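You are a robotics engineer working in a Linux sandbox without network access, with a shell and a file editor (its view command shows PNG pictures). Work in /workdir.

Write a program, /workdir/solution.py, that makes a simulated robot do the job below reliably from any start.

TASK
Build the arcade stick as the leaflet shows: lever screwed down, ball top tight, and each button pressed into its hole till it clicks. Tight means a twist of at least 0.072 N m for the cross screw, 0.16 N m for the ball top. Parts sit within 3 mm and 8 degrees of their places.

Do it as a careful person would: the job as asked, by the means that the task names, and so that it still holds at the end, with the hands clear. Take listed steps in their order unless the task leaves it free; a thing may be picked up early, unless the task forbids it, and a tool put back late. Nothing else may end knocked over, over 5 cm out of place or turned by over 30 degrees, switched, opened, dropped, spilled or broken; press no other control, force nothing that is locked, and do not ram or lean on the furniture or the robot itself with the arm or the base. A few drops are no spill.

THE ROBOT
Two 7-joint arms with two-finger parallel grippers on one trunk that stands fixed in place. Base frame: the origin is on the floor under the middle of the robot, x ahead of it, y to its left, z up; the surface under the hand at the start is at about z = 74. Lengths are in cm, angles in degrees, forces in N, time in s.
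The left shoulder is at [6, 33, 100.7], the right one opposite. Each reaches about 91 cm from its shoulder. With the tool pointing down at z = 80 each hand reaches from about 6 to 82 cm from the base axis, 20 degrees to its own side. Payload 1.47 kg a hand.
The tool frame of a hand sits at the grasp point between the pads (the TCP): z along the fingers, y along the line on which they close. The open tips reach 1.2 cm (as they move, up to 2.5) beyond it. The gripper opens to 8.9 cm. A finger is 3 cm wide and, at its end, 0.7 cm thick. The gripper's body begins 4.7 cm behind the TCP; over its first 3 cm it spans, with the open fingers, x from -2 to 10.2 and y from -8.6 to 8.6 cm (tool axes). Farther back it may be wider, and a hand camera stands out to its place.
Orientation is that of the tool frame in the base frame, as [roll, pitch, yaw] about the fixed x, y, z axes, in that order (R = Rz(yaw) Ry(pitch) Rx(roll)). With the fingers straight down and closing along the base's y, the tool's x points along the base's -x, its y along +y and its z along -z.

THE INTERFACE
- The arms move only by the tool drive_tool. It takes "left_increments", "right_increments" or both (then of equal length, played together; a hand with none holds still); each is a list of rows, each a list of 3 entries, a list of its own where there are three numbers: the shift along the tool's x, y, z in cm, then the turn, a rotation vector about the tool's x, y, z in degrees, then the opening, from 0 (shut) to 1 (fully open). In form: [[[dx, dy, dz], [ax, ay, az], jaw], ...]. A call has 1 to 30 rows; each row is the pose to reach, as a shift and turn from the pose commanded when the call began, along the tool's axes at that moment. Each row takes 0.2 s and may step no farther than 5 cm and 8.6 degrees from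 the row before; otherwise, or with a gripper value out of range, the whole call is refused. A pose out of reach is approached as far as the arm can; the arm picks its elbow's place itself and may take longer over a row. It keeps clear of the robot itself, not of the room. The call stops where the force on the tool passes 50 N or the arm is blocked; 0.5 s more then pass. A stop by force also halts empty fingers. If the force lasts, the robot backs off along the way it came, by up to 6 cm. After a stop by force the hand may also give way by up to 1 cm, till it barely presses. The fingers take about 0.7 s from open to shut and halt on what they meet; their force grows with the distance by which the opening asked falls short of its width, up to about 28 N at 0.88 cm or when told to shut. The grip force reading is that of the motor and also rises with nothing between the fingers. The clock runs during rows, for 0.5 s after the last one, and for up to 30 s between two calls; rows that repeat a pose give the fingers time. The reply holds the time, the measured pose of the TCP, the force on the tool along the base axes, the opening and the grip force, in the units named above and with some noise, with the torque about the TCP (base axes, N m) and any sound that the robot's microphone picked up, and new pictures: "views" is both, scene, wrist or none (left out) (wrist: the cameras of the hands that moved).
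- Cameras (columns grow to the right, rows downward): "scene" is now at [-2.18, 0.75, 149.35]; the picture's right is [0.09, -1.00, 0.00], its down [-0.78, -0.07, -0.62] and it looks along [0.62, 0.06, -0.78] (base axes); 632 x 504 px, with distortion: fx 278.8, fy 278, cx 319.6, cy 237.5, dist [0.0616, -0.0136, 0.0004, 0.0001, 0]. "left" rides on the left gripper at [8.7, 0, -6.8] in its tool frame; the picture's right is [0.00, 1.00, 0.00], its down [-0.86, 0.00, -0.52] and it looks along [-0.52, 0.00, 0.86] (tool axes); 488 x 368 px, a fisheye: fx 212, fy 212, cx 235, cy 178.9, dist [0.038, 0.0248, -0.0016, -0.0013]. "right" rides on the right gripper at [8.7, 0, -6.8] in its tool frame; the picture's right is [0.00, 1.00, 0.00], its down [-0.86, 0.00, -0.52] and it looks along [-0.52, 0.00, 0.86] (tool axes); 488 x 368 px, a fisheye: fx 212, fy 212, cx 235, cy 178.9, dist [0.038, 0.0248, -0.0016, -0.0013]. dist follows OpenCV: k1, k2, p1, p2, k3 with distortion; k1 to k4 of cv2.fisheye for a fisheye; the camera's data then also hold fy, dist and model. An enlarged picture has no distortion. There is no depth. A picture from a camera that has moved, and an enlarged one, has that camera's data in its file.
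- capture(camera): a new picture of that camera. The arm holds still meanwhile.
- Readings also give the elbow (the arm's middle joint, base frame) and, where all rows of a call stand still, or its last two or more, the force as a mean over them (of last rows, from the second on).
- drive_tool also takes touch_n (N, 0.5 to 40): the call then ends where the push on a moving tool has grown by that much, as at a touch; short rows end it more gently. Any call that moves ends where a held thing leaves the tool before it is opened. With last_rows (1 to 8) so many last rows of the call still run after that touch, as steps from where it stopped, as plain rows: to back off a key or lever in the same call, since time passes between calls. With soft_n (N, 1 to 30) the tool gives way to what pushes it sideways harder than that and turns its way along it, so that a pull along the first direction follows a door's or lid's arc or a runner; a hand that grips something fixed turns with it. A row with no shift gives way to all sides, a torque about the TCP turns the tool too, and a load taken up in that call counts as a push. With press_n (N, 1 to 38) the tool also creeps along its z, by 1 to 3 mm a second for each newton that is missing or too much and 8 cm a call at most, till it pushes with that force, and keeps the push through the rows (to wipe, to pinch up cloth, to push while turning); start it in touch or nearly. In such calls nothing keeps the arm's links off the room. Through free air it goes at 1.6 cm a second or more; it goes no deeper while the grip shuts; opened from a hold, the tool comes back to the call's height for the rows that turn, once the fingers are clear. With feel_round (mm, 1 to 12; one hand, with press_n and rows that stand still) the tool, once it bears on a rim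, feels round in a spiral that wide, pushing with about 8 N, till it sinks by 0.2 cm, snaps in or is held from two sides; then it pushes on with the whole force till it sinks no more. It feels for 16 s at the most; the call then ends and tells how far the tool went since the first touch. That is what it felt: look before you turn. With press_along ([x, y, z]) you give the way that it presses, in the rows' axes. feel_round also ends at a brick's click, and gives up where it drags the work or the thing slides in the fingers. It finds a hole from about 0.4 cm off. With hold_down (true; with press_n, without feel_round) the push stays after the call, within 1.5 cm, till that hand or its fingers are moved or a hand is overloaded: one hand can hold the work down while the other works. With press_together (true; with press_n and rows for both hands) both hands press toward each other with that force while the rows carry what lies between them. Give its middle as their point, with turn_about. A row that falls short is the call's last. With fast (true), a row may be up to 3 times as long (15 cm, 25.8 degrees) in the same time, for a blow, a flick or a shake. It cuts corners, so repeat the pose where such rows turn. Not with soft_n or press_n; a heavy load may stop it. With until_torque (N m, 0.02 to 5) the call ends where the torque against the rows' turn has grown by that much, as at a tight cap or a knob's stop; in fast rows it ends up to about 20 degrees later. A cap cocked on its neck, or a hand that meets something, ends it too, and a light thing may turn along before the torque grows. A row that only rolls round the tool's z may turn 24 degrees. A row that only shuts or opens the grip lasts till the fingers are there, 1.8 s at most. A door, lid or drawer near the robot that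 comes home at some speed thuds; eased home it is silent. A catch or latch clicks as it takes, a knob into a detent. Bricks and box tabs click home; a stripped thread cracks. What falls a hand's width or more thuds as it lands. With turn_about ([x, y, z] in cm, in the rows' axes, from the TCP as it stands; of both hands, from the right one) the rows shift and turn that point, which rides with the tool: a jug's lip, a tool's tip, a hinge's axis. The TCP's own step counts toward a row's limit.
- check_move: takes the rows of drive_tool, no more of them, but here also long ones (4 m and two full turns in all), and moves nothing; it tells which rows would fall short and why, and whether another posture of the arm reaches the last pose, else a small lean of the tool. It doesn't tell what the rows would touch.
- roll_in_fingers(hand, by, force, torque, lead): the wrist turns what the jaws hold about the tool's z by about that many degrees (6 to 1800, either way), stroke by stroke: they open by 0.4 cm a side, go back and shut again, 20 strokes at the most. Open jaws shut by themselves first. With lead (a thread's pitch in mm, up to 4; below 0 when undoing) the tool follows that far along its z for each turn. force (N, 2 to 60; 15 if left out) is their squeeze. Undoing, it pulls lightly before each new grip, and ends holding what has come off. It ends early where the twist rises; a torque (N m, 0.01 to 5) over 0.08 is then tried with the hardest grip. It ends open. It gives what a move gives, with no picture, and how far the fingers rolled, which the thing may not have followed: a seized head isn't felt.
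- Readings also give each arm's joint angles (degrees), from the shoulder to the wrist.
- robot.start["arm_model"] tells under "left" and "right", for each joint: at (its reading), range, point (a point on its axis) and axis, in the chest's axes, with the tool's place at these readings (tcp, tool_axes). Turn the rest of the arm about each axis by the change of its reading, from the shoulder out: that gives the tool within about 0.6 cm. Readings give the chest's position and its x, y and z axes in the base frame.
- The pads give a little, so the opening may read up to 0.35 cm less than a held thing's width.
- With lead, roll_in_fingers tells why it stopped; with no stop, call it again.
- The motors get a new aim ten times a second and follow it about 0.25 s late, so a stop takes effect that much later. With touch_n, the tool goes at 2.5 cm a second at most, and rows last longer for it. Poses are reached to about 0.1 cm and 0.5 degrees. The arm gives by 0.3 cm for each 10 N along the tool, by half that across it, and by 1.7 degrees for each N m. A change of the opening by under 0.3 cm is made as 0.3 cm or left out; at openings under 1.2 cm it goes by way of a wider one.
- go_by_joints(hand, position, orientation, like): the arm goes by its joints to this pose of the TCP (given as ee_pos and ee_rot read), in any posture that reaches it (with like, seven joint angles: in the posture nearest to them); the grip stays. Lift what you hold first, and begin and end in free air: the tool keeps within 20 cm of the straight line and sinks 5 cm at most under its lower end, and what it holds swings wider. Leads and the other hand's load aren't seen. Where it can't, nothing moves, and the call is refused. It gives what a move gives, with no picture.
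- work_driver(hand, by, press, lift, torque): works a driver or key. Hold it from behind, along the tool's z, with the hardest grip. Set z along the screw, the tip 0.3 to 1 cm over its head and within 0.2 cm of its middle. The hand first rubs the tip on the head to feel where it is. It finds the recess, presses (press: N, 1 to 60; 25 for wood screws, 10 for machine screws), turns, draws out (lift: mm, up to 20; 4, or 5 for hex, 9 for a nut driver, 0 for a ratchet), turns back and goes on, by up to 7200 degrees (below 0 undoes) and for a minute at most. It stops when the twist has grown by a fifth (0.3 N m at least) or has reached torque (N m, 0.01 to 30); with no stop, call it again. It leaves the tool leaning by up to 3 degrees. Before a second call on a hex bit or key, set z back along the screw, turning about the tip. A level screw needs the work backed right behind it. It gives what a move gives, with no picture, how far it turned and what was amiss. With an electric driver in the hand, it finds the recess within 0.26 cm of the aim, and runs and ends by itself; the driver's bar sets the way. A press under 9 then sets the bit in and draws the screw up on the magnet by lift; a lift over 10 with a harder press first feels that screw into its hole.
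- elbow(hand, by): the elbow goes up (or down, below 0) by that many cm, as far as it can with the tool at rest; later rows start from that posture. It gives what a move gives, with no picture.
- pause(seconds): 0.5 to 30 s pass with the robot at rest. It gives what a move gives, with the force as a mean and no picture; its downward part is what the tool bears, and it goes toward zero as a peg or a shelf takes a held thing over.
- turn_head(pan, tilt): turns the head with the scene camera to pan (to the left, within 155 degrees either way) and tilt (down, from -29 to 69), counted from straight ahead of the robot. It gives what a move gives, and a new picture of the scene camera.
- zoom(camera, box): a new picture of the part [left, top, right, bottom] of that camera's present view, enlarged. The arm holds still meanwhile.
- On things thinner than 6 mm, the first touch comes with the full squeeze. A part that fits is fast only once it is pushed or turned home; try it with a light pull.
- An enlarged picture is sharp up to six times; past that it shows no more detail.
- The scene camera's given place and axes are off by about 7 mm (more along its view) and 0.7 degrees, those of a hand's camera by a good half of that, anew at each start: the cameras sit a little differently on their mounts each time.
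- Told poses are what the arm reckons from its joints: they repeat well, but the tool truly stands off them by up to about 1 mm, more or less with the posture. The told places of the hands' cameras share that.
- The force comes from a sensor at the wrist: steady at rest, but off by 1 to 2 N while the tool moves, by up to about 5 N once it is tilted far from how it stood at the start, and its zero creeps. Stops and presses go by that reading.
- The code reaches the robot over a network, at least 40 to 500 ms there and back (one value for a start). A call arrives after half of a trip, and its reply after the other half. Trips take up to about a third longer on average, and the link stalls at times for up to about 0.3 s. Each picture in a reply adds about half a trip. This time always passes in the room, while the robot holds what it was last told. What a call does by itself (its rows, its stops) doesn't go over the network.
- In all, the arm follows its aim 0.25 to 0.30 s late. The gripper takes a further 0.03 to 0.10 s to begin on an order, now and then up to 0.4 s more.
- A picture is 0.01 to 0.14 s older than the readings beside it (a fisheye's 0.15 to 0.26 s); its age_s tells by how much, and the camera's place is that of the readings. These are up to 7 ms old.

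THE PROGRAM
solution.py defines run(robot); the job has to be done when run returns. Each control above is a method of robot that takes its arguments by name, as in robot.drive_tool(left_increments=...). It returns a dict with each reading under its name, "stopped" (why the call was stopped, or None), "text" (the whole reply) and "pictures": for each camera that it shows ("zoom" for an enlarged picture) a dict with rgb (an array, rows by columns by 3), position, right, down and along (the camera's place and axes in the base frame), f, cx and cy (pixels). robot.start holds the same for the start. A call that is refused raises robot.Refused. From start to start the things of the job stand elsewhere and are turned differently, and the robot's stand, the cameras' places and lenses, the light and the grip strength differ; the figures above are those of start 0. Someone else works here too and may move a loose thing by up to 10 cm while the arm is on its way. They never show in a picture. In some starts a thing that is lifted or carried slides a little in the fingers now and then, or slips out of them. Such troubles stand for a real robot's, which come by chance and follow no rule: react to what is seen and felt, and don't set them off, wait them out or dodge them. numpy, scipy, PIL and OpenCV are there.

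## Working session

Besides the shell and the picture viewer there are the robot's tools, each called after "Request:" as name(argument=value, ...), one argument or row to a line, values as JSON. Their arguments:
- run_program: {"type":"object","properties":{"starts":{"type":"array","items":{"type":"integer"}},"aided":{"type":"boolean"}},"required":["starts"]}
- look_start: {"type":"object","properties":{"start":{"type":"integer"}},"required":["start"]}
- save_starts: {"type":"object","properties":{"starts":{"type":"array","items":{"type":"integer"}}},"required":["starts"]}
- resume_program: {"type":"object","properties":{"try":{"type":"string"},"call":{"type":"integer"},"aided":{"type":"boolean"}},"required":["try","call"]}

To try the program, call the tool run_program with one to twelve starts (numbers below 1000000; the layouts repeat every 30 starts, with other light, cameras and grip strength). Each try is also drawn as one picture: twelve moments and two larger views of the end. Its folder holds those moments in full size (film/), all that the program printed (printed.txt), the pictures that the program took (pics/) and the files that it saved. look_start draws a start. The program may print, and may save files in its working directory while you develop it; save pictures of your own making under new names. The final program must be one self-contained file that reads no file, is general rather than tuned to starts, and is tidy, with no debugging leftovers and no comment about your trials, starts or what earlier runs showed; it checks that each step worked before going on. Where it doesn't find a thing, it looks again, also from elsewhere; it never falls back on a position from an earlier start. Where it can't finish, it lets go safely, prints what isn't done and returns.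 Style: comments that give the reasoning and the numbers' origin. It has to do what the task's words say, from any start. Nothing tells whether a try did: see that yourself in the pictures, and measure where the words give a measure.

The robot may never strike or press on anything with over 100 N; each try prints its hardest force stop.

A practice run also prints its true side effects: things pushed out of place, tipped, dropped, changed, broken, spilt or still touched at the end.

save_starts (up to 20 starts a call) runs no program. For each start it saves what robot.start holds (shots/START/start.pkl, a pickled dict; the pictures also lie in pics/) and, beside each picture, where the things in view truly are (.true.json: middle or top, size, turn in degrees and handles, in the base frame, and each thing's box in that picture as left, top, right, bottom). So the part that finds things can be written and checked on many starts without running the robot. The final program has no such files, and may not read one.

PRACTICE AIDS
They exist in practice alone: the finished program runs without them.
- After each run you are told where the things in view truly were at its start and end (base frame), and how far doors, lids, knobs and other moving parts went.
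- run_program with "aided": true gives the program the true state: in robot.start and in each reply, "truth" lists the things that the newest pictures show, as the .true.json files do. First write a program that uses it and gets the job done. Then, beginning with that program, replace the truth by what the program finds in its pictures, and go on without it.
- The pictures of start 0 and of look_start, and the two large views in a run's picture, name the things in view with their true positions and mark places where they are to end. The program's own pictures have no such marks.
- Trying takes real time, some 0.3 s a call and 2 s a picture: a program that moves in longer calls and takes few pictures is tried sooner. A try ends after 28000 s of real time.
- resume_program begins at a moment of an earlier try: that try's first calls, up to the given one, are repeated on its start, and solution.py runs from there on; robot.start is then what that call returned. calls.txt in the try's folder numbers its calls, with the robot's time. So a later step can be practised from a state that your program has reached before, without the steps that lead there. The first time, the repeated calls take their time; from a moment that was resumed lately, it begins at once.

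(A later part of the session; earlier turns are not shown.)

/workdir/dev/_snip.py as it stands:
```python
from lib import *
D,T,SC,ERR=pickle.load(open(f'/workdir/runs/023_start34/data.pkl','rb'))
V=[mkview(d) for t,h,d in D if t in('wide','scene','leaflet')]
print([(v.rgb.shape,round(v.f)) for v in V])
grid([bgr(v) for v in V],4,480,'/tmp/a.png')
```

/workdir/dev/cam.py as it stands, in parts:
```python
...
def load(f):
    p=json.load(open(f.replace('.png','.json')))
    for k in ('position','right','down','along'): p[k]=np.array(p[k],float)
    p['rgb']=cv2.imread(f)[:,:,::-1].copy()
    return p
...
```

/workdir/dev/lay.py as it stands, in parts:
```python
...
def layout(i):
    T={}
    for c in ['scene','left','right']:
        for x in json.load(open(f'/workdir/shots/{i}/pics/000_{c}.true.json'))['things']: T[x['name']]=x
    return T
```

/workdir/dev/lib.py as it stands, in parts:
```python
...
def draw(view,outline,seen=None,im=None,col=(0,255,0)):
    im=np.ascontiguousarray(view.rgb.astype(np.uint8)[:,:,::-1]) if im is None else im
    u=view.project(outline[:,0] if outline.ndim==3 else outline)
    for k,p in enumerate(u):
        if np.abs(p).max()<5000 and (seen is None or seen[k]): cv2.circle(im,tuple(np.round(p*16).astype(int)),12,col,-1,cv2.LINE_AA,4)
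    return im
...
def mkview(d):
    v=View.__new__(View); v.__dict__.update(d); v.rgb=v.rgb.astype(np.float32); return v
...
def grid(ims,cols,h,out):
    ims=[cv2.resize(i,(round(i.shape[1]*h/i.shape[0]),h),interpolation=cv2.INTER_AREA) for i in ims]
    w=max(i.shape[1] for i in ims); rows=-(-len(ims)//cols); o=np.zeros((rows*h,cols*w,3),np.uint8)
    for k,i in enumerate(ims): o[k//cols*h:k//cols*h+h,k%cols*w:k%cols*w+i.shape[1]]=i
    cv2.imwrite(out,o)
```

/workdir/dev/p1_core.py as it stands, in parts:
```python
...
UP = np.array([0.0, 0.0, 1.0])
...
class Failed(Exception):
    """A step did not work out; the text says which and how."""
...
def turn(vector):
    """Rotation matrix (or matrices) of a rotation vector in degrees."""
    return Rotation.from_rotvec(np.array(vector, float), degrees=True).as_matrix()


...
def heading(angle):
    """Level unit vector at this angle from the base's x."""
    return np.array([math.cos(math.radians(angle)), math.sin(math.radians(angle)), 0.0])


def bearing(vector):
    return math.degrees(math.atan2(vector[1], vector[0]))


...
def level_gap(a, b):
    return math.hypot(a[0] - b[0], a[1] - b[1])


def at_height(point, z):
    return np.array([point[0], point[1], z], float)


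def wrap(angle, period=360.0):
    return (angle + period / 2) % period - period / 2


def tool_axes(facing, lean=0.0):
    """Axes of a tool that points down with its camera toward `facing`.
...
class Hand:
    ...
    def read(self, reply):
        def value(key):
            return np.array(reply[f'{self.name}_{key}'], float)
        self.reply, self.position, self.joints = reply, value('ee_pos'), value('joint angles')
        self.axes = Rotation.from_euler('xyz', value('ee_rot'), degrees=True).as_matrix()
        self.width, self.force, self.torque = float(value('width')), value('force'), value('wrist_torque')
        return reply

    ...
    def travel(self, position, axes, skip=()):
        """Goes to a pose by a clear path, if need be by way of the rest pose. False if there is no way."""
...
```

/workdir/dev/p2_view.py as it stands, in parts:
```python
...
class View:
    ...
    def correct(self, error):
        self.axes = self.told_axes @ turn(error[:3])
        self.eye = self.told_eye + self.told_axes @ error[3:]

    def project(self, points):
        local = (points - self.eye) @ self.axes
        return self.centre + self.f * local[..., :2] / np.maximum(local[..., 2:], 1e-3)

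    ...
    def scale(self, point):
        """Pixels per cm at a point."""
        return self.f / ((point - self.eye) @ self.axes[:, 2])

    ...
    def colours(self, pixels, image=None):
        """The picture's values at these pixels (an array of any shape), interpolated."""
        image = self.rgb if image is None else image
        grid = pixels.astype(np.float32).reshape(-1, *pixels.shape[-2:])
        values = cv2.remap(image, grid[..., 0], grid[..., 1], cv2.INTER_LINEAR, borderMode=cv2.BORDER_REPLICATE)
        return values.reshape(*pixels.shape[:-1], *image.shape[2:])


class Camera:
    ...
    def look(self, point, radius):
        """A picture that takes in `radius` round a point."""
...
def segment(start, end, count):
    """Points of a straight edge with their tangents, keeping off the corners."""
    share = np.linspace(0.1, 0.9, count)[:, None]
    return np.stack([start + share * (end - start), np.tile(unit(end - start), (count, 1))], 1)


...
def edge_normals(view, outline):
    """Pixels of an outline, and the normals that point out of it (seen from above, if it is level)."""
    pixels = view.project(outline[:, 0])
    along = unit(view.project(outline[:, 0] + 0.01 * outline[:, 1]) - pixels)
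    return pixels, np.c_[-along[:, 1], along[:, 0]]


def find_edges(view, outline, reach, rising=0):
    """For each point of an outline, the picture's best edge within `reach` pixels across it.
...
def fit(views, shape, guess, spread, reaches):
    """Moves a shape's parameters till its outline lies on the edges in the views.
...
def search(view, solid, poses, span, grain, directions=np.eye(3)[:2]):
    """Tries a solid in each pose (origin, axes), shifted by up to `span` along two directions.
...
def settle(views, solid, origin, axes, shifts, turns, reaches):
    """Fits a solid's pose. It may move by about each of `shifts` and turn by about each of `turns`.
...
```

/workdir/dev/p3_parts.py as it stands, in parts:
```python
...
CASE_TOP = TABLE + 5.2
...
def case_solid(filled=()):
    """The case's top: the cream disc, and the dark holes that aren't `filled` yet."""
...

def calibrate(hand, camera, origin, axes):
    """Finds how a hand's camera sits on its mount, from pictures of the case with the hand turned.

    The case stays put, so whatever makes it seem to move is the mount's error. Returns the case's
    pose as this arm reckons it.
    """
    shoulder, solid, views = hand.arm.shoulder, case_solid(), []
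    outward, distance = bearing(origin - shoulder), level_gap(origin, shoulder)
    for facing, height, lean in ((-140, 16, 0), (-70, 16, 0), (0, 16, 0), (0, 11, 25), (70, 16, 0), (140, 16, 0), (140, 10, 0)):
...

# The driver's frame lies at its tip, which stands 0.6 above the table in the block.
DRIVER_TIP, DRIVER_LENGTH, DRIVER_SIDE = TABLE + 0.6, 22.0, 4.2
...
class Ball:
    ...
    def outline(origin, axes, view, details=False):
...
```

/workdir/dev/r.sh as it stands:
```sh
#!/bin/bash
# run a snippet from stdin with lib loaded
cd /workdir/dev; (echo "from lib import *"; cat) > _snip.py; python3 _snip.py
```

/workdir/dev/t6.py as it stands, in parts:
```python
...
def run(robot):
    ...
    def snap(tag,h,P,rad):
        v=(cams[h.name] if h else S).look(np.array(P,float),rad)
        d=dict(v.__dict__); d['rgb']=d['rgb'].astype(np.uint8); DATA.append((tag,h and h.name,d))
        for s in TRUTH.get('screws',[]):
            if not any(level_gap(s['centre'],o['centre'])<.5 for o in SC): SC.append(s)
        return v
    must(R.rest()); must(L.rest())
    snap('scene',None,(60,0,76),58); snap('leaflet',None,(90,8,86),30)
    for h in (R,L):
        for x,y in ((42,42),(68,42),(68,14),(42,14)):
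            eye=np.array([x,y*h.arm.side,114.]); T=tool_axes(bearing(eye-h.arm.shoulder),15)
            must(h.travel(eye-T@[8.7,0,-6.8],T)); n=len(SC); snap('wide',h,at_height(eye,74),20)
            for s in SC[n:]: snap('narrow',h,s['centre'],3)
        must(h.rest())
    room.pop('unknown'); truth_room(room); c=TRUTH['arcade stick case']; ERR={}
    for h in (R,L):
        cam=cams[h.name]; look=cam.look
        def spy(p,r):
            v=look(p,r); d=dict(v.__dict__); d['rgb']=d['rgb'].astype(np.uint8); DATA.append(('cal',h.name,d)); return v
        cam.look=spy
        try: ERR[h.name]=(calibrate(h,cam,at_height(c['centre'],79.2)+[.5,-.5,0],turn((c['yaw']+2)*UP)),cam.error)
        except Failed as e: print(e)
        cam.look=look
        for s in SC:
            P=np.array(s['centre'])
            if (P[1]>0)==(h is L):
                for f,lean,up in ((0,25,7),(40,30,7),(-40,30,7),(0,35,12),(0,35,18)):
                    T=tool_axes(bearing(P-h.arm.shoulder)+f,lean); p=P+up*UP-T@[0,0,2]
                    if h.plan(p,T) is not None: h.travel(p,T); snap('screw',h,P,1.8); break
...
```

View /tmp/a.png

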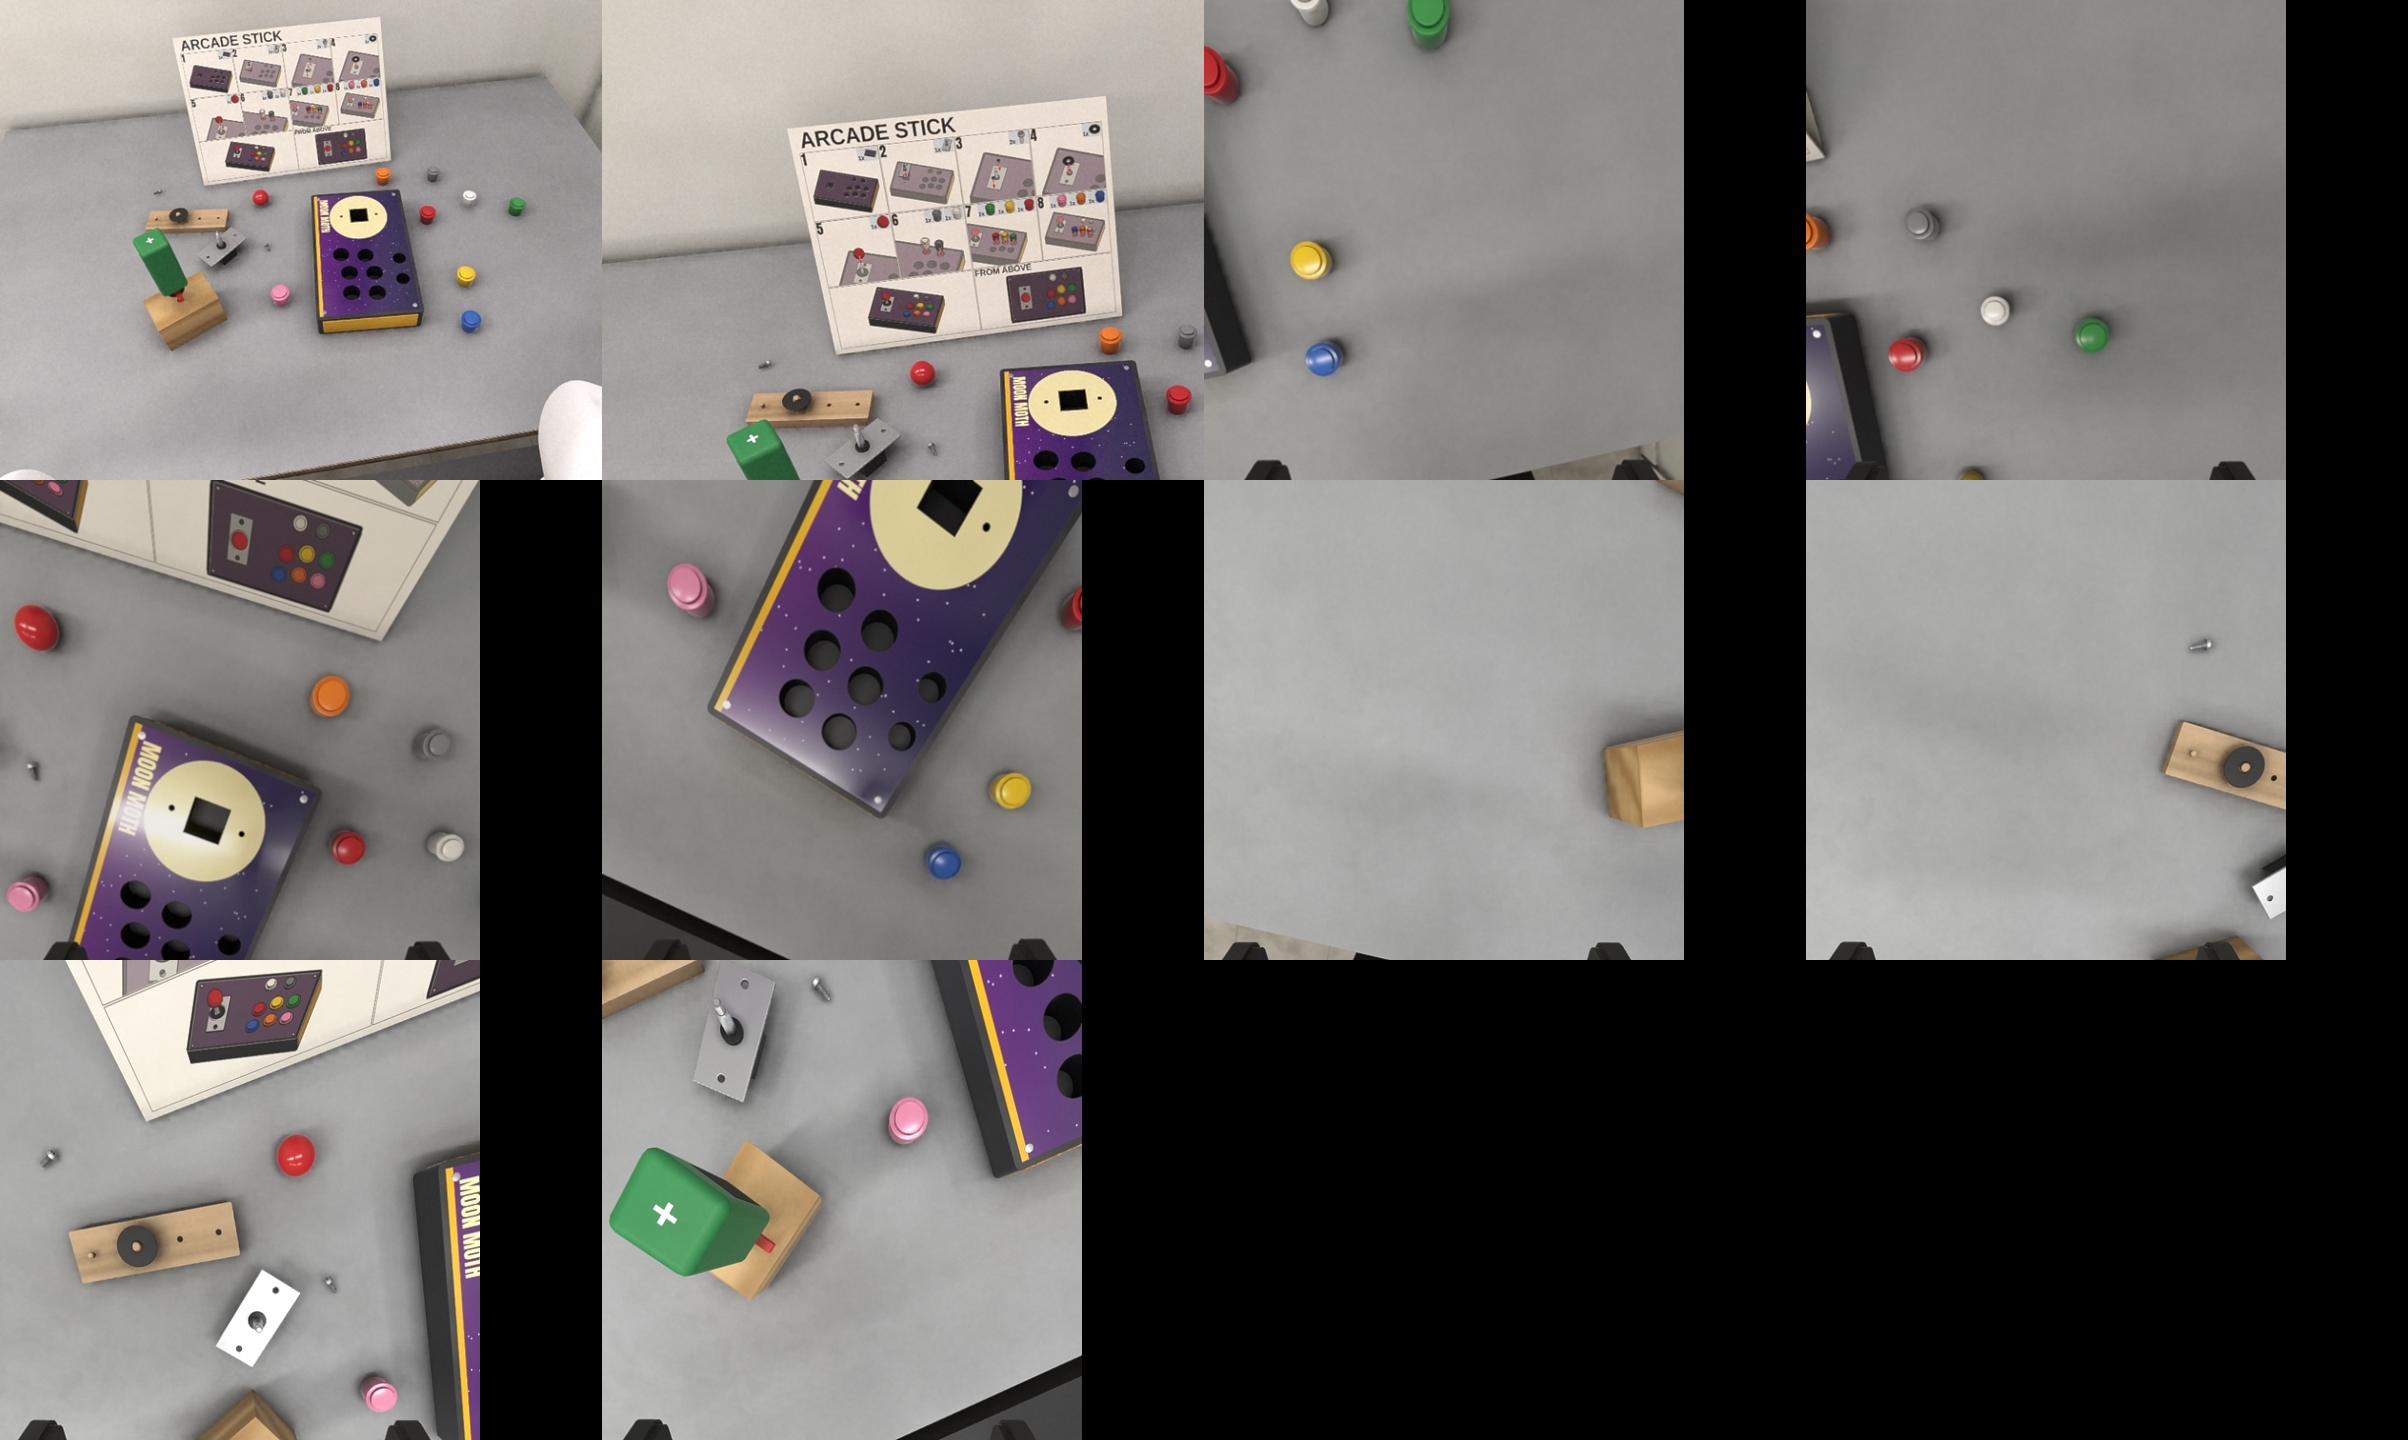

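```bash
cd /workdir/dev; ./r.sh <<'E'
import time
solid=case_solid()
for s in range(30,36):
    D,T,SC,ERR=pickle.load(open(f'/workdir/runs/023_start{s}/data.pkl','rb'))
    c=T['arcade stick case']
    for hn,((C,CA),e) in ERR.items():
      for tags in (('cal',),('cal','wide')):
        views=[mkview(d) for t,h,d in D if t in tags and h==hn]
        def shape(values, view, details=False):
            view.correct(values[:6])
            return solid.outline(at_height(values[6:8], CASE_TOP), turn(values[8] * UP), view, details)
        t0=time.time()
        values, share = fit(views, shape, np.r_[np.zeros(6), C[:2]+[.3,-.2], c['yaw']+1], [0.5] * 3 + [0.4] * 3 + [1, 1, 2],(1.0, 0.7, 0.4, 0.3, 0.2, 0.1))
        print(s,hn,len(views),values[:6],values[6:8]-c['centre'][:2],round(wrap(values[8]-c['yaw']),2),round(share,2),round(time.time()-t0,1))
E
```

```text
30 right 7 [-0.123  0.412  0.195 -0.134  0.017  0.203] [0.019 0.185] -0.43 1.0 0.1
30 right 11 [-0.119  0.593  0.245 -0.217  0.015  0.218] [0.015 0.188] -0.43 1.0 0.2
30 left 7 [ 0.068  0.019  0.02   0.002  0.219 -0.355] [-0.049  0.13 ] -0.32 1.0 0.1
30 left 11 [ 0.045 -0.052  0.048  0.03   0.207 -0.352] [-0.048  0.129] -0.39 0.99 0.2
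31 right 7 [-0.017 -0.537  0.912  0.689  0.14  -0.261] [-0.015  0.091] -1.32 0.93 0.1
31 right 11 [-0.378  0.499 -0.315  0.346 -0.028 -0.25 ] [-0.048  0.094] 0.17 0.91 0.2
31 left 7 [ 0.023  0.455 -0.893  0.148  0.229  0.4  ] [-0.055  0.12 ] 0.79 0.96 0.1
31 left 11 [-0.194 -0.295 -0.728  0.439  0.137  0.404] [-0.045  0.123] 0.33 0.94 0.2
32 right 6 [-0.009  0.103  0.101 -0.013  0.076 -0.441] [-0.01   0.251] 0.26 1.0 0.1
32 right 10 [ 0.01   0.144  0.255 -0.045  0.08  -0.425] [-0.007  0.246] 0.12 0.99 0.1
32 left 7 [-0.278  0.115  0.039 -0.165  0.088 -0.09 ] [0.008 0.173] 0.04 1.0 0.1
32 left 11 [-0.375  0.151  0.04  -0.18   0.046 -0.091] [0.009 0.174] 0.04 0.99 0.2
33 right 7 [ 0.049 -0.158  0.017  0.094 -0.148  0.326] [0.083 0.1  ] -0.4 1.0 0.1
33 right 11 [ 0.033  0.028 -0.151  0.028 -0.155  0.323] [0.074 0.109] -0.16 1.0 0.2
33 left 7 [-0.128 -0.263 -0.482 -0.019 -0.301 -0.066] [0.052 0.184] -0.05 1.0 0.1
33 left 11 [-0.221 -0.446 -0.393  0.052 -0.342 -0.065] [0.053 0.18 ] -0.21 1.0 0.2
34 right 7 [-0.256 -0.465  0.02  -0.032  0.109  0.147] [0.197 0.09 ] -0.14 1.0 0.1
34 right 11 [-0.395 -0.525  0.171 -0.017  0.05   0.158] [0.201 0.093] -0.3 0.99 0.2
34 left 7 [-0.066  0.194  0.033  0.324  0.134  0.132] [ 0.198 -0.052] -0.42 1.0 0.1
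34 left 11 [-0.137  0.121  0.02   0.356  0.103  0.134] [ 0.199 -0.053] -0.43 1.0 0.2
35 right 7 [-0.125 -0.028  0.154 -0.005 -0.134  0.297] [ 0.129 -0.016] 0.18 0.99 0.1
35 right 11 [-0.331 -0.061  0.363 -0.005 -0.221  0.31 ] [ 0.13 -0.01] -0.04 0.99 0.2
35 left 7 [ 0.268 -0.059  0.372 -0.114 -0.208  0.398] [0.117 0.093] 0.12 1.0 0.1
35 left 11 [ 0.206 -0.184  0.301 -0.054 -0.237  0.401] [0.117 0.093] 0.14 1.0 0.2
```

```bash
cd /workdir/dev; ./r.sh <<'E'
solid=case_solid()
s=31
D,T,SC,ERR=pickle.load(open(f'/workdir/runs/023_start{s}/data.pkl','rb'))
ims=[]
for hn,((C,CA),e) in ERR.items():
    views=[mkview(d) for t,h,d in D if t in ('cal',) and h==hn]
    for v in views:
        v.correct(e); out,seen,_=solid.outline(C,CA,v,True); ims.append(draw(v,out,seen))
        print(hn,v.tool[0],round(v.f), settle([v],solid,C,CA,np.eye(3),[2*UP],(.3,.2,.1))[0]-C)
grid(ims[:8],4,488,'/tmp/a.png')
E
cat ../runs/023_start31/printed.txt | tail
```

```text
right [47.56 10.2  95.25] 383 [0.054 0.017 0.032]
right [47.58 10.22 95.24] 287 [ 0.036  0.007 -0.009]
right [47.72 10.27 95.17] 296 [-0.018 -0.01  -0.05 ]
right [44.12  6.52 90.21] 313 [-0.002 -0.115 -0.03 ]
right [47.68 10.25 95.22] 290 [-0.017 -0.006 -0.032]
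right [47.65 10.19 95.18] 388 [-0.059  0.034 -0.008]
right [47.67 10.21 89.24] 306 [-0.025  0.003  0.035]
left [48.63 11.2  95.05] 379 [-0.03  -0.005  0.011]
left [48.64 11.22 95.27] 370 [-0.021  0.003 -0.002]
left [48.64 11.22 95.2 ] 288 [-0.01  -0.012 -0.045]
left [44.11 13.49 90.13] 300 [ 0.049  0.062 -0.013]
left [48.61 11.23 95.29] 301 [-0.027 -0.024 -0.028]
left [48.56 11.11 95.12] 285 [-0.005 -0.018 -0.008]
left [48.6  11.27 89.29] 302 [0.019 0.017 0.043]
```

View /tmp/a.png

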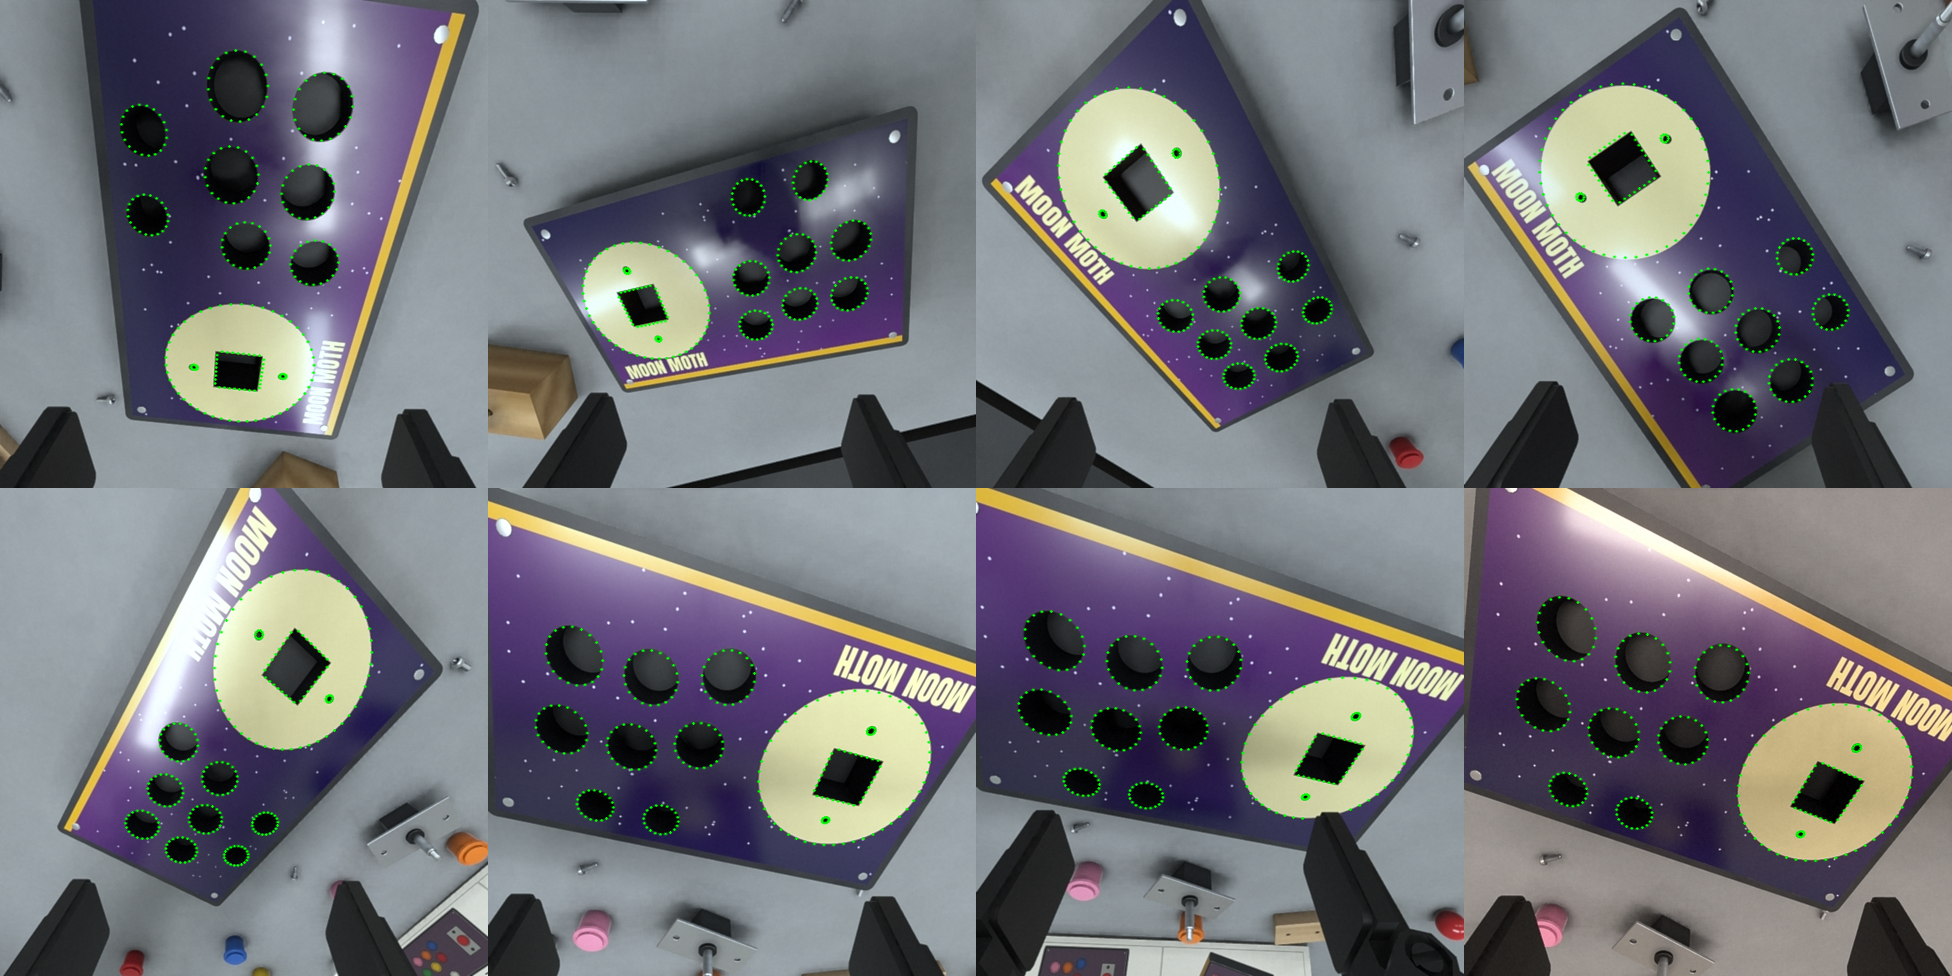

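```bash
cd /workdir/dev; ./r.sh <<'E'
solid=case_solid()
ims=[]
def fingerimg(v):
    p,A,w=v.tool
    out=[]
    for side in (-1,1):
        y,z=np.meshgrid(side*w/2+np.arange(-1.2,1.2,.01),np.arange(2.2,-.6,-.01))
        P=p+np.stack([np.full_like(y,1.5),y,z],-1)@A.T
        out.append(v.colours(v.project(P)))
    im=np.hstack(out).astype(np.uint8)[:,:,::-1].copy()
    im[95]=(0,255,0); im[:,120]=(0,255,0); im[:,360]=(0,255,0)
    return im
for s in range(30,36):
    D,T,SC,ERR=pickle.load(open(f'/workdir/runs/023_start{s}/data.pkl','rb'))
    for hn,((C,CA),e) in ERR.items():
        views=[mkview(d) for t,h,d in D if t=='cal' and h==hn]
        v=views[2]; v.correct(e); ims.append(fingerimg(v)); print(v.tool[2])
grid(ims,4,280,'/tmp/a.png')
E
```

```text
8.87
8.87
8.89
8.89
8.88
8.88
8.88
8.88
8.88
8.88
8.88
8.88
```

View /tmp/a.png

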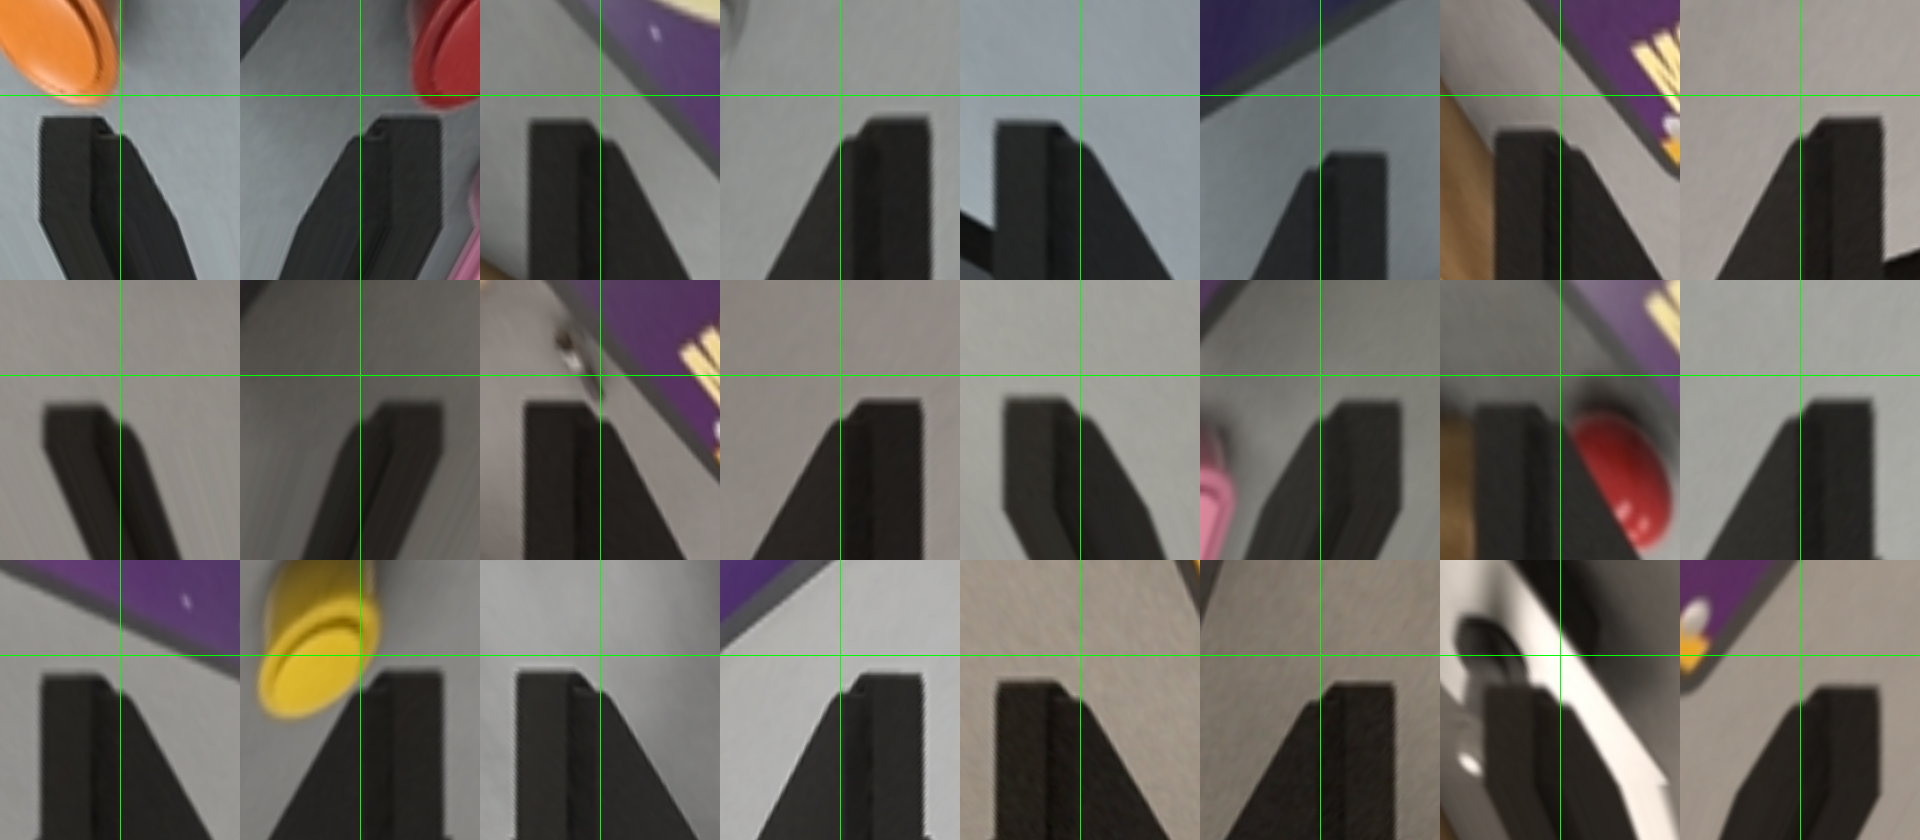

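```bash
cd /workdir/dev; ./r.sh <<'E'
import time
solid=case_solid()
def fingers(zt=1.0,yo=5.24,yi=4.44):
    L=[]
    for s in (1,-1):
        for a,b in (((1.5,4.75,zt),(1.5,5.2,zt)),((1.5,yo,zt-.1),(1.5,yo,zt-1.3)),((-1.5,yi,-1.0),(-1.5,yi,0.7))):
            a,b=np.array(a)*[1,s,1],np.array(b)*[1,s,1]
            L.append(segment(*((a,b) if s<0 else (b,a)),5))
    return np.vstack(L)
def cal(views,C,yaw,F,use=True,nz=.04):
    def shape(values, view, details=False):
        view.correct(values[:6]); k=9+3*views.index(view)
        o=solid.outline(at_height(values[6:8], CASE_TOP)+values[k:k+3], turn(values[8] * UP), view, details)
        if not use: return o
        p,A,w=view.tool; f=F@A.T; f[:,0]+=p
        if not details: return np.vstack([o,f])
        return np.vstack([o[0],f]),np.r_[o[1],np.ones(len(f),bool)],np.r_[o[2],np.ones(len(f))]
    n=3*len(views)
    return fit(views, shape, np.r_[np.zeros(6), C[:2]+[.3,-.2], yaw+1,np.zeros(n)], [0.5] * 3 + [0.4] * 3 + [1, 1, 2]+[nz]*n,(1.0, 0.7, 0.4, 0.3, 0.2, 0.1))
res=[]
for s in range(30,36):
    D,T,SC,ERR=pickle.load(open(f'/workdir/runs/023_start{s}/data.pkl','rb'))
    c=T['arcade stick case']
    for hn,((C,CA),e) in ERR.items():
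      for tags,use in ((('cal','wide'),False),(('cal',),True),(('cal','wide'),True)):
        views=[mkview(d) for t,h,d in D if t in tags and h==hn]
        t0=time.time()
        values,share=cal(views,C,c['yaw'],fingers(),use)
        off=values[9:].reshape(-1,3)
        m=[]
        for v in views:
            p,A,w=v.tool; f=fingers()@A.T; f[:,0]+=p
            px,n=edge_normals(v,f); found,n,st=find_edges(v,f,8,1)
            m.append(np.where(st>5,((found-px)*n).sum(1)/v.scale(f[:,0].mean(0)),np.nan))
        m=np.nanmedian(np.array(m).reshape(-1,6,5).transpose(1,0,2).reshape(6,-1),1)
        if not use: res.append(m)
        print(s,hn[0],len(views),int(use),values[:6].round(2),round(wrap(values[8]-c['yaw']),2),round(share,2),round(time.time()-t0,1),'off',np.abs(off).max().round(2),'fing',m.round(2))
print(np.median(res,0),np.std(res,0))
E
```

```text
30 r 11 0 [-0.12  0.42  0.26 -0.14  0.02  0.21] -0.49 1.0 0.3 off 0.06 fing [ 0.01  0.03 -0.07  0.01 -0.01 -0.01]
30 r 7 1 [-0.06  0.36  0.35 -0.14  0.05  0.2 ] -0.61 1.0 0.2 off 0.03 fing [-0.01 -0.   -0.04  0.01 -0.01 -0.03]
30 r 11 1 [-0.09  0.46  0.26 -0.16  0.04  0.22] -0.48 1.0 0.3 off 0.06 fing [-0.    0.   -0.05 -0.   -0.01 -0.02]
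30 l 11 0 [ 0.08 -0.01  0.14  0.    0.23 -0.35] -0.45 1.0 0.3 off 0.04 fing [-0.    0.05 -0.03 -0.01 -0.   -0.05]
30 l 7 1 [ 0.15  0.05  0.16 -0.02  0.26 -0.35] -0.45 0.97 0.2 off 0.03 fing [ 0.    0.03 -0.01  0.   -0.   -0.05]
30 l 11 1 [ 0.09  0.03  0.17 -0.03  0.23 -0.34] -0.46 0.97 0.3 off 0.04 fing [-0.    0.03 -0.01 -0.    0.01 -0.07]
31 r 11 0 [-0.32  0.32 -0.33  0.43 -0.   -0.27] 0.13 0.99 0.3 off 0.12 fing [-0.04 -0.06  0.01 -0.02  0.07 -0.09]
31 r 7 1 [-0.25 -0.01 -0.33  0.56 -0.   -0.25] 0.02 0.98 0.2 off 0.1 fing [-0.01  0.   -0.06 -0.01  0.   -0.04]
31 r 11 1 [-0.32  0.19 -0.41  0.51 -0.02 -0.23] 0.16 0.98 0.3 off 0.13 fing [-0.   -0.   -0.05 -0.    0.01 -0.04]
31 l 11 0 [-0.08 -0.15 -0.41  0.35  0.19  0.4 ] 0.13 0.99 0.3 off 0.1 fing [ 0.01  0.08 -0.07 -0.02 -0.08  0.01]
31 l 7 1 [ 0.    0.01 -0.14  0.28  0.23  0.4 ] -0.04 0.97 0.2 off 0.06 fing [-0.    0.   -0.    0.   -0.02 -0.04]
31 l 11 1 [-0.09 -0.02 -0.31  0.27  0.18  0.4 ] 0.08 0.96 0.4 off 0.12 fing [ 0.01  0.02 -0.01  0.   -0.03 -0.04]
32 r 10 0 [-0.01  0.06  0.22  0.    0.07 -0.43] 0.13 1.0 0.3 off 0.04 fing [-0.03 -0.01 -0.06 -0.04 -0.02 -0.02]
32 r 6 1 [-0.09  0.04  0.21  0.    0.02 -0.42] 0.13 0.99 0.2 off 0.04 fing [-0.01  0.   -0.06 -0.01  0.   -0.03]
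32 r 10 1 [-0.07  0.04  0.26  0.01  0.03 -0.42] 0.08 0.99 0.3 off 0.04 fing [-0.   -0.   -0.06 -0.01  0.   -0.03]
32 l 11 0 [-0.37  0.12  0.09 -0.18  0.05 -0.09] -0.01 1.0 0.3 off 0.05 fing [ 0.02  0.03 -0.05  0.01 -0.01 -0.05]
32 l 7 1 [-0.26  0.11  0.17 -0.18  0.1  -0.08] -0.08 0.99 0.2 off 0.03 fing [-0.01 -0.01 -0.03 -0.   -0.02 -0.05]
32 l 11 1 [-0.32  0.16  0.13 -0.2   0.08 -0.08] -0.03 0.99 0.4 off 0.05 fing [ 0.   -0.01 -0.03  0.   -0.   -0.06]
33 r 11 0 [ 0.01 -0.12 -0.1   0.09 -0.16  0.32] -0.25 1.0 0.3 off 0.04 fing [ 0.   -0.02 -0.07  0.   -0.01 -0.04]
33 r 7 1 [ 0.03 -0.16 -0.1   0.1  -0.16  0.32] -0.27 0.99 0.2 off 0.03 fing [ 0.   -0.01 -0.07  0.01 -0.01 -0.04]
33 r 11 1 [ 0.   -0.11 -0.12  0.09 -0.16  0.32] -0.23 0.99 0.3 off 0.04 fing [ 0.   -0.01 -0.07 -0.   -0.01 -0.03]
33 l 11 0 [-0.17 -0.33 -0.38 -0.   -0.31 -0.07] -0.17 1.0 0.3 off 0.05 fing [ 0.01  0.   -0.1   0.01  0.   -0.03]
33 l 7 1 [-0.12 -0.37 -0.29  0.02 -0.29 -0.06] -0.26 0.98 0.2 off 0.03 fing [-0.   -0.   -0.1  -0.   -0.01 -0.03]
33 l 11 1 [-0.15 -0.35 -0.33  0.   -0.3  -0.06] -0.22 0.98 0.4 off 0.05 fing [ 0.   -0.   -0.1   0.01 -0.   -0.03]
34 r 11 0 [-0.31 -0.46  0.11 -0.04  0.09  0.14] -0.21 1.0 0.3 off 0.07 fing [ 0.05  0.02 -0.06  0.03  0.01 -0.04]
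34 r 7 1 [-0.2  -0.49  0.16 -0.03  0.15  0.13] -0.26 1.0 0.2 off 0.05 fing [ 0.01 -0.01 -0.04  0.   -0.01 -0.04]
34 r 11 1 [-0.23 -0.5   0.19 -0.03  0.14  0.13] -0.29 1.0 0.4 off 0.07 fing [ 0.01 -0.01 -0.04  0.   -0.01 -0.04]
34 l 11 0 [-0.03  0.05  0.07  0.38  0.16  0.13] -0.49 1.0 0.3 off 0.04 fing [ 0.01  0.03 -0.03  0.03 -0.03 -0.01]
34 l 7 1 [ 0.02  0.16 -0.    0.34  0.18  0.13] -0.39 0.99 0.2 off 0.04 fing [-0.01  0.   -0.01  0.01 -0.02 -0.02]
34 l 11 1 [-0.    0.13  0.03  0.34  0.18  0.13] -0.43 0.98 0.3 off 0.04 fing [-0.    0.01 -0.01  0.01 -0.02 -0.02]
35 r 11 0 [-0.23 -0.16  0.34  0.04 -0.17  0.3 ] -0.02 1.0 0.3 off 0.05 fing [-0.01 -0.03 -0.01  0.02  0.06 -0.08]
35 r 7 1 [-0.15 -0.14  0.1   0.06 -0.14  0.31] 0.2 0.99 0.2 off 0.04 fing [ 0.   -0.   -0.04 -0.01  0.   -0.03]
35 r 11 1 [-0.18 -0.19  0.2   0.08 -0.15  0.31] 0.09 0.99 0.4 off 0.06 fing [-0.   -0.   -0.04  0.    0.01 -0.03]
35 l 11 0 [ 0.25 -0.18  0.35 -0.06 -0.22  0.4 ] 0.1 1.0 0.3 off 0.05 fing [ 0.01  0.03 -0.08 -0.01 -0.   -0.05]
35 l 7 1 [ 0.3  -0.19  0.51 -0.07 -0.2   0.41] -0.06 0.98 0.2 off 0.04 fing [-0.01 -0.   -0.05 -0.01  0.   -0.06]
35 l 11 1 [ 0.28 -0.15  0.39 -0.08 -0.21  0.41] 0.08 0.99 0.3 off 0.06 fing [ 0.01  0.   -0.05 -0.01  0.   -0.06]
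[ 0.011  0.022 -0.06   0.004 -0.005 -0.04 ] [0.023 0.036 0.03  0.021 0.037 0.029]
```

```bash
cd /workdir/dev; python3 - <<'E'
s=open('p3_parts.py').read()
a=s.index('def calibrate('); b=s.index("# The driver's frame")
new='''# What the camera sees of the fully open fingers, in the tool frame: ends, outer and inner edges.
FINGER_OUTLINE = np.vstack([
    segment(*(np.array(edge) * [1, side, 1])[::-side], 5) for side in (1, -1) for edge in (
        ((1.5, 4.75, 1.0), (1.5, 5.2, 1.0)), ((1.5, 5.24, 0.9), (1.5, 5.24, -0.3)), ((-1.5, 4.48, -1.0), (-1.5, 4.48, 0.7)))])


def calibrate(hand, camera, origin, axes, views):
    """Finds how a hand's camera sits on its mount, from `views` and pictures of the case with the hand turned.

    The case stays put and the fingers ride along, so whatever makes them seem out of place is the
    mount's error. Returns the case's pose as this arm reckons it.
    """
    shoulder, solid, close = hand.arm.shoulder, case_solid(), []
    outward, distance = bearing(origin - shoulder), level_gap(origin, shoulder)
    for facing, height, lean in ((-140, 16, 0), (-70, 16, 0), (0, 16, 0), (0, 11, 25), (70, 16, 0), (140, 16, 0)):
        # Beyond 60 cm the hand stays nearer and tips outward, so that it can turn and still see the case.
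        back = max(distance - 60, 0)
        position = origin + height * UP - back * heading(outward) - 0.2 * lean * heading(outward)
        tool = turn(-1.8 * back * heading(outward + 90)) @ tool_axes(outward + facing, lean)
        if hand.travel(position, tool):
            close.append(camera.look(origin, 14))
    if len(close) < 3:
        raise Failed(f'the {hand.name} hand cannot look at the case from enough sides')
    found = [search(view, solid, [(origin, turn(a * UP) @ axes) for a in range(-6, 7, 2)], 3, 0.15)[0] for view in close]
    origin = np.median([place for _, place, _ in found], 0)
    yaw = bearing(np.mean([turned[:, 0] for _, _, turned in found], 0))
    views = close + views

    def shape(values, view, details=False):
        view.correct(values[:6])
        place = at_height(values[6:8], CASE_TOP) + values[9:].reshape(-1, 3)[views.index(view)]
        outline, seen, rising = solid.outline(place, turn(values[8] * UP), view, True)
        fingers = FINGER_OUTLINE @ view.tool[1].T + [view.tool[0], np.zeros(3)]
        outline, always = np.vstack([outline, fingers]), np.ones(len(fingers), bool)
        return (outline, np.r_[seen, always], np.r_[rising, always]) if details else outline

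    # The mount is off by about 0.4 degrees and 0.4 cm, and each posture by 0.4 mm, by the robot's description.
    values, share = fit(views, shape, np.r_[np.zeros(6), origin[:2], yaw, np.zeros(3 * len(views))],
                        [0.5] * 3 + [0.4] * 3 + [1, 1, 2] + [0.04] * 3 * len(views), (1.0, 0.7, 0.4, 0.3, 0.2, 0.1))
    if share < 0.5:
        raise Failed(f'the {hand.name} camera could not be matched to the case')
    camera.error = values[:6]
    for view in views:
        view.correct(camera.error)
    return at_height(values[6:8], CASE_TOP), turn(values[8] * UP)


'''
open('p3_parts.py','w').write(s[:a]+new+s[b:])
s=open('t6.py').read()
s=s.replace("turn((c['yaw']+2)*UP)),cam.error)","turn((c['yaw']+2)*UP),W[h.name]),cam.error)")
s=s.replace("snap('wide',h,at_height(eye,74),20)","W[h.name].append(snap('wide',h,at_height(eye,74),20))")
s=s.replace("SC=[]\n","SC=[]; W={'left':[],'right':[]}\n",1)
open('t6.py','w').write(s)
E
./mk.sh p1_core.py p2_view.py p3_parts.py t_truth.py t6.py
./r.sh <<'E'
from lay import layout
def fingers(zt=1.0,yo=5.24,yi=4.48):
    L=[]
    for s in (1,-1):
        for a,b in (((1.5,4.75,zt),(1.5,5.2,zt)),((1.5,yo,zt-.1),(1.5,yo,zt-1.3)),((-1.5,yi,-1.0),(-1.5,yi,0.7))):
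            a,b=np.array(a)*[1,s,1],np.array(b)*[1,s,1]
            L.append(segment(*((a,b) if s<0 else (b,a)),5))
    return np.vstack(L)
print(np.abs(fingers()-FINGER_OUTLINE).max())
for i in range(30):
    T=layout(i); l=T.get('arcade stick leaflet'); c=T.get('arcade stick case')
    print(i,l and (l['centre'],l['yaw'],l['size']),c and (c['centre'][:2],c['yaw']))
E
```

```text
ok
2.220446049250313e-16
0 None ([61.6, 5.7], -86.0)
1 None ([48.1, 11.7], -100.0)
2 None ([62.3, 7.8], -89.0)
3 None ([62.5, 3.0], -90.0)
4 None ([53.5, -11.8], 176.0)
5 None ([59.4, -6.0], -151.0)
6 None ([52.2, -1.6], 90.0)
7 None ([59.9, -8.0], -91.0)
8 None ([55.7, -9.4], -175.0)
9 None ([48.4, -5.8], -176.0)
10 None ([52.9, -5.6], -109.0)
11 None ([71.5, 3.1], 89.0)
12 None ([62.5, -2.0], -90.0)
13 None ([62.8, -1.9], -90.0)
14 None ([63.3, 17.6], -90.0)
15 None ([69.2, -3.9], 91.0)
16 None ([62.5, -2.0], -90.0)
17 None ([67.5, 13.0], -90.0)
18 None ([61.5, 9.2], -88.0)
19 None ([52.3, 1.4], -4.0)
20 None ([50.1, 5.2], 7.0)
21 None ([61.3, -1.7], -88.0)
22 None ([59.5, 6.6], -178.0)
23 None ([49.8, -0.6], 6.0)
24 None ([59.9, 7.9], 84.0)
25 None ([50.8, 5.0], -158.0)
26 None ([51.0, 11.4], 160.0)
27 None ([53.7, 1.2], -15.0)
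28 None ([68.3, -1.2], 6.0)
29 None ([67.2, 10.7], 0.0)
```

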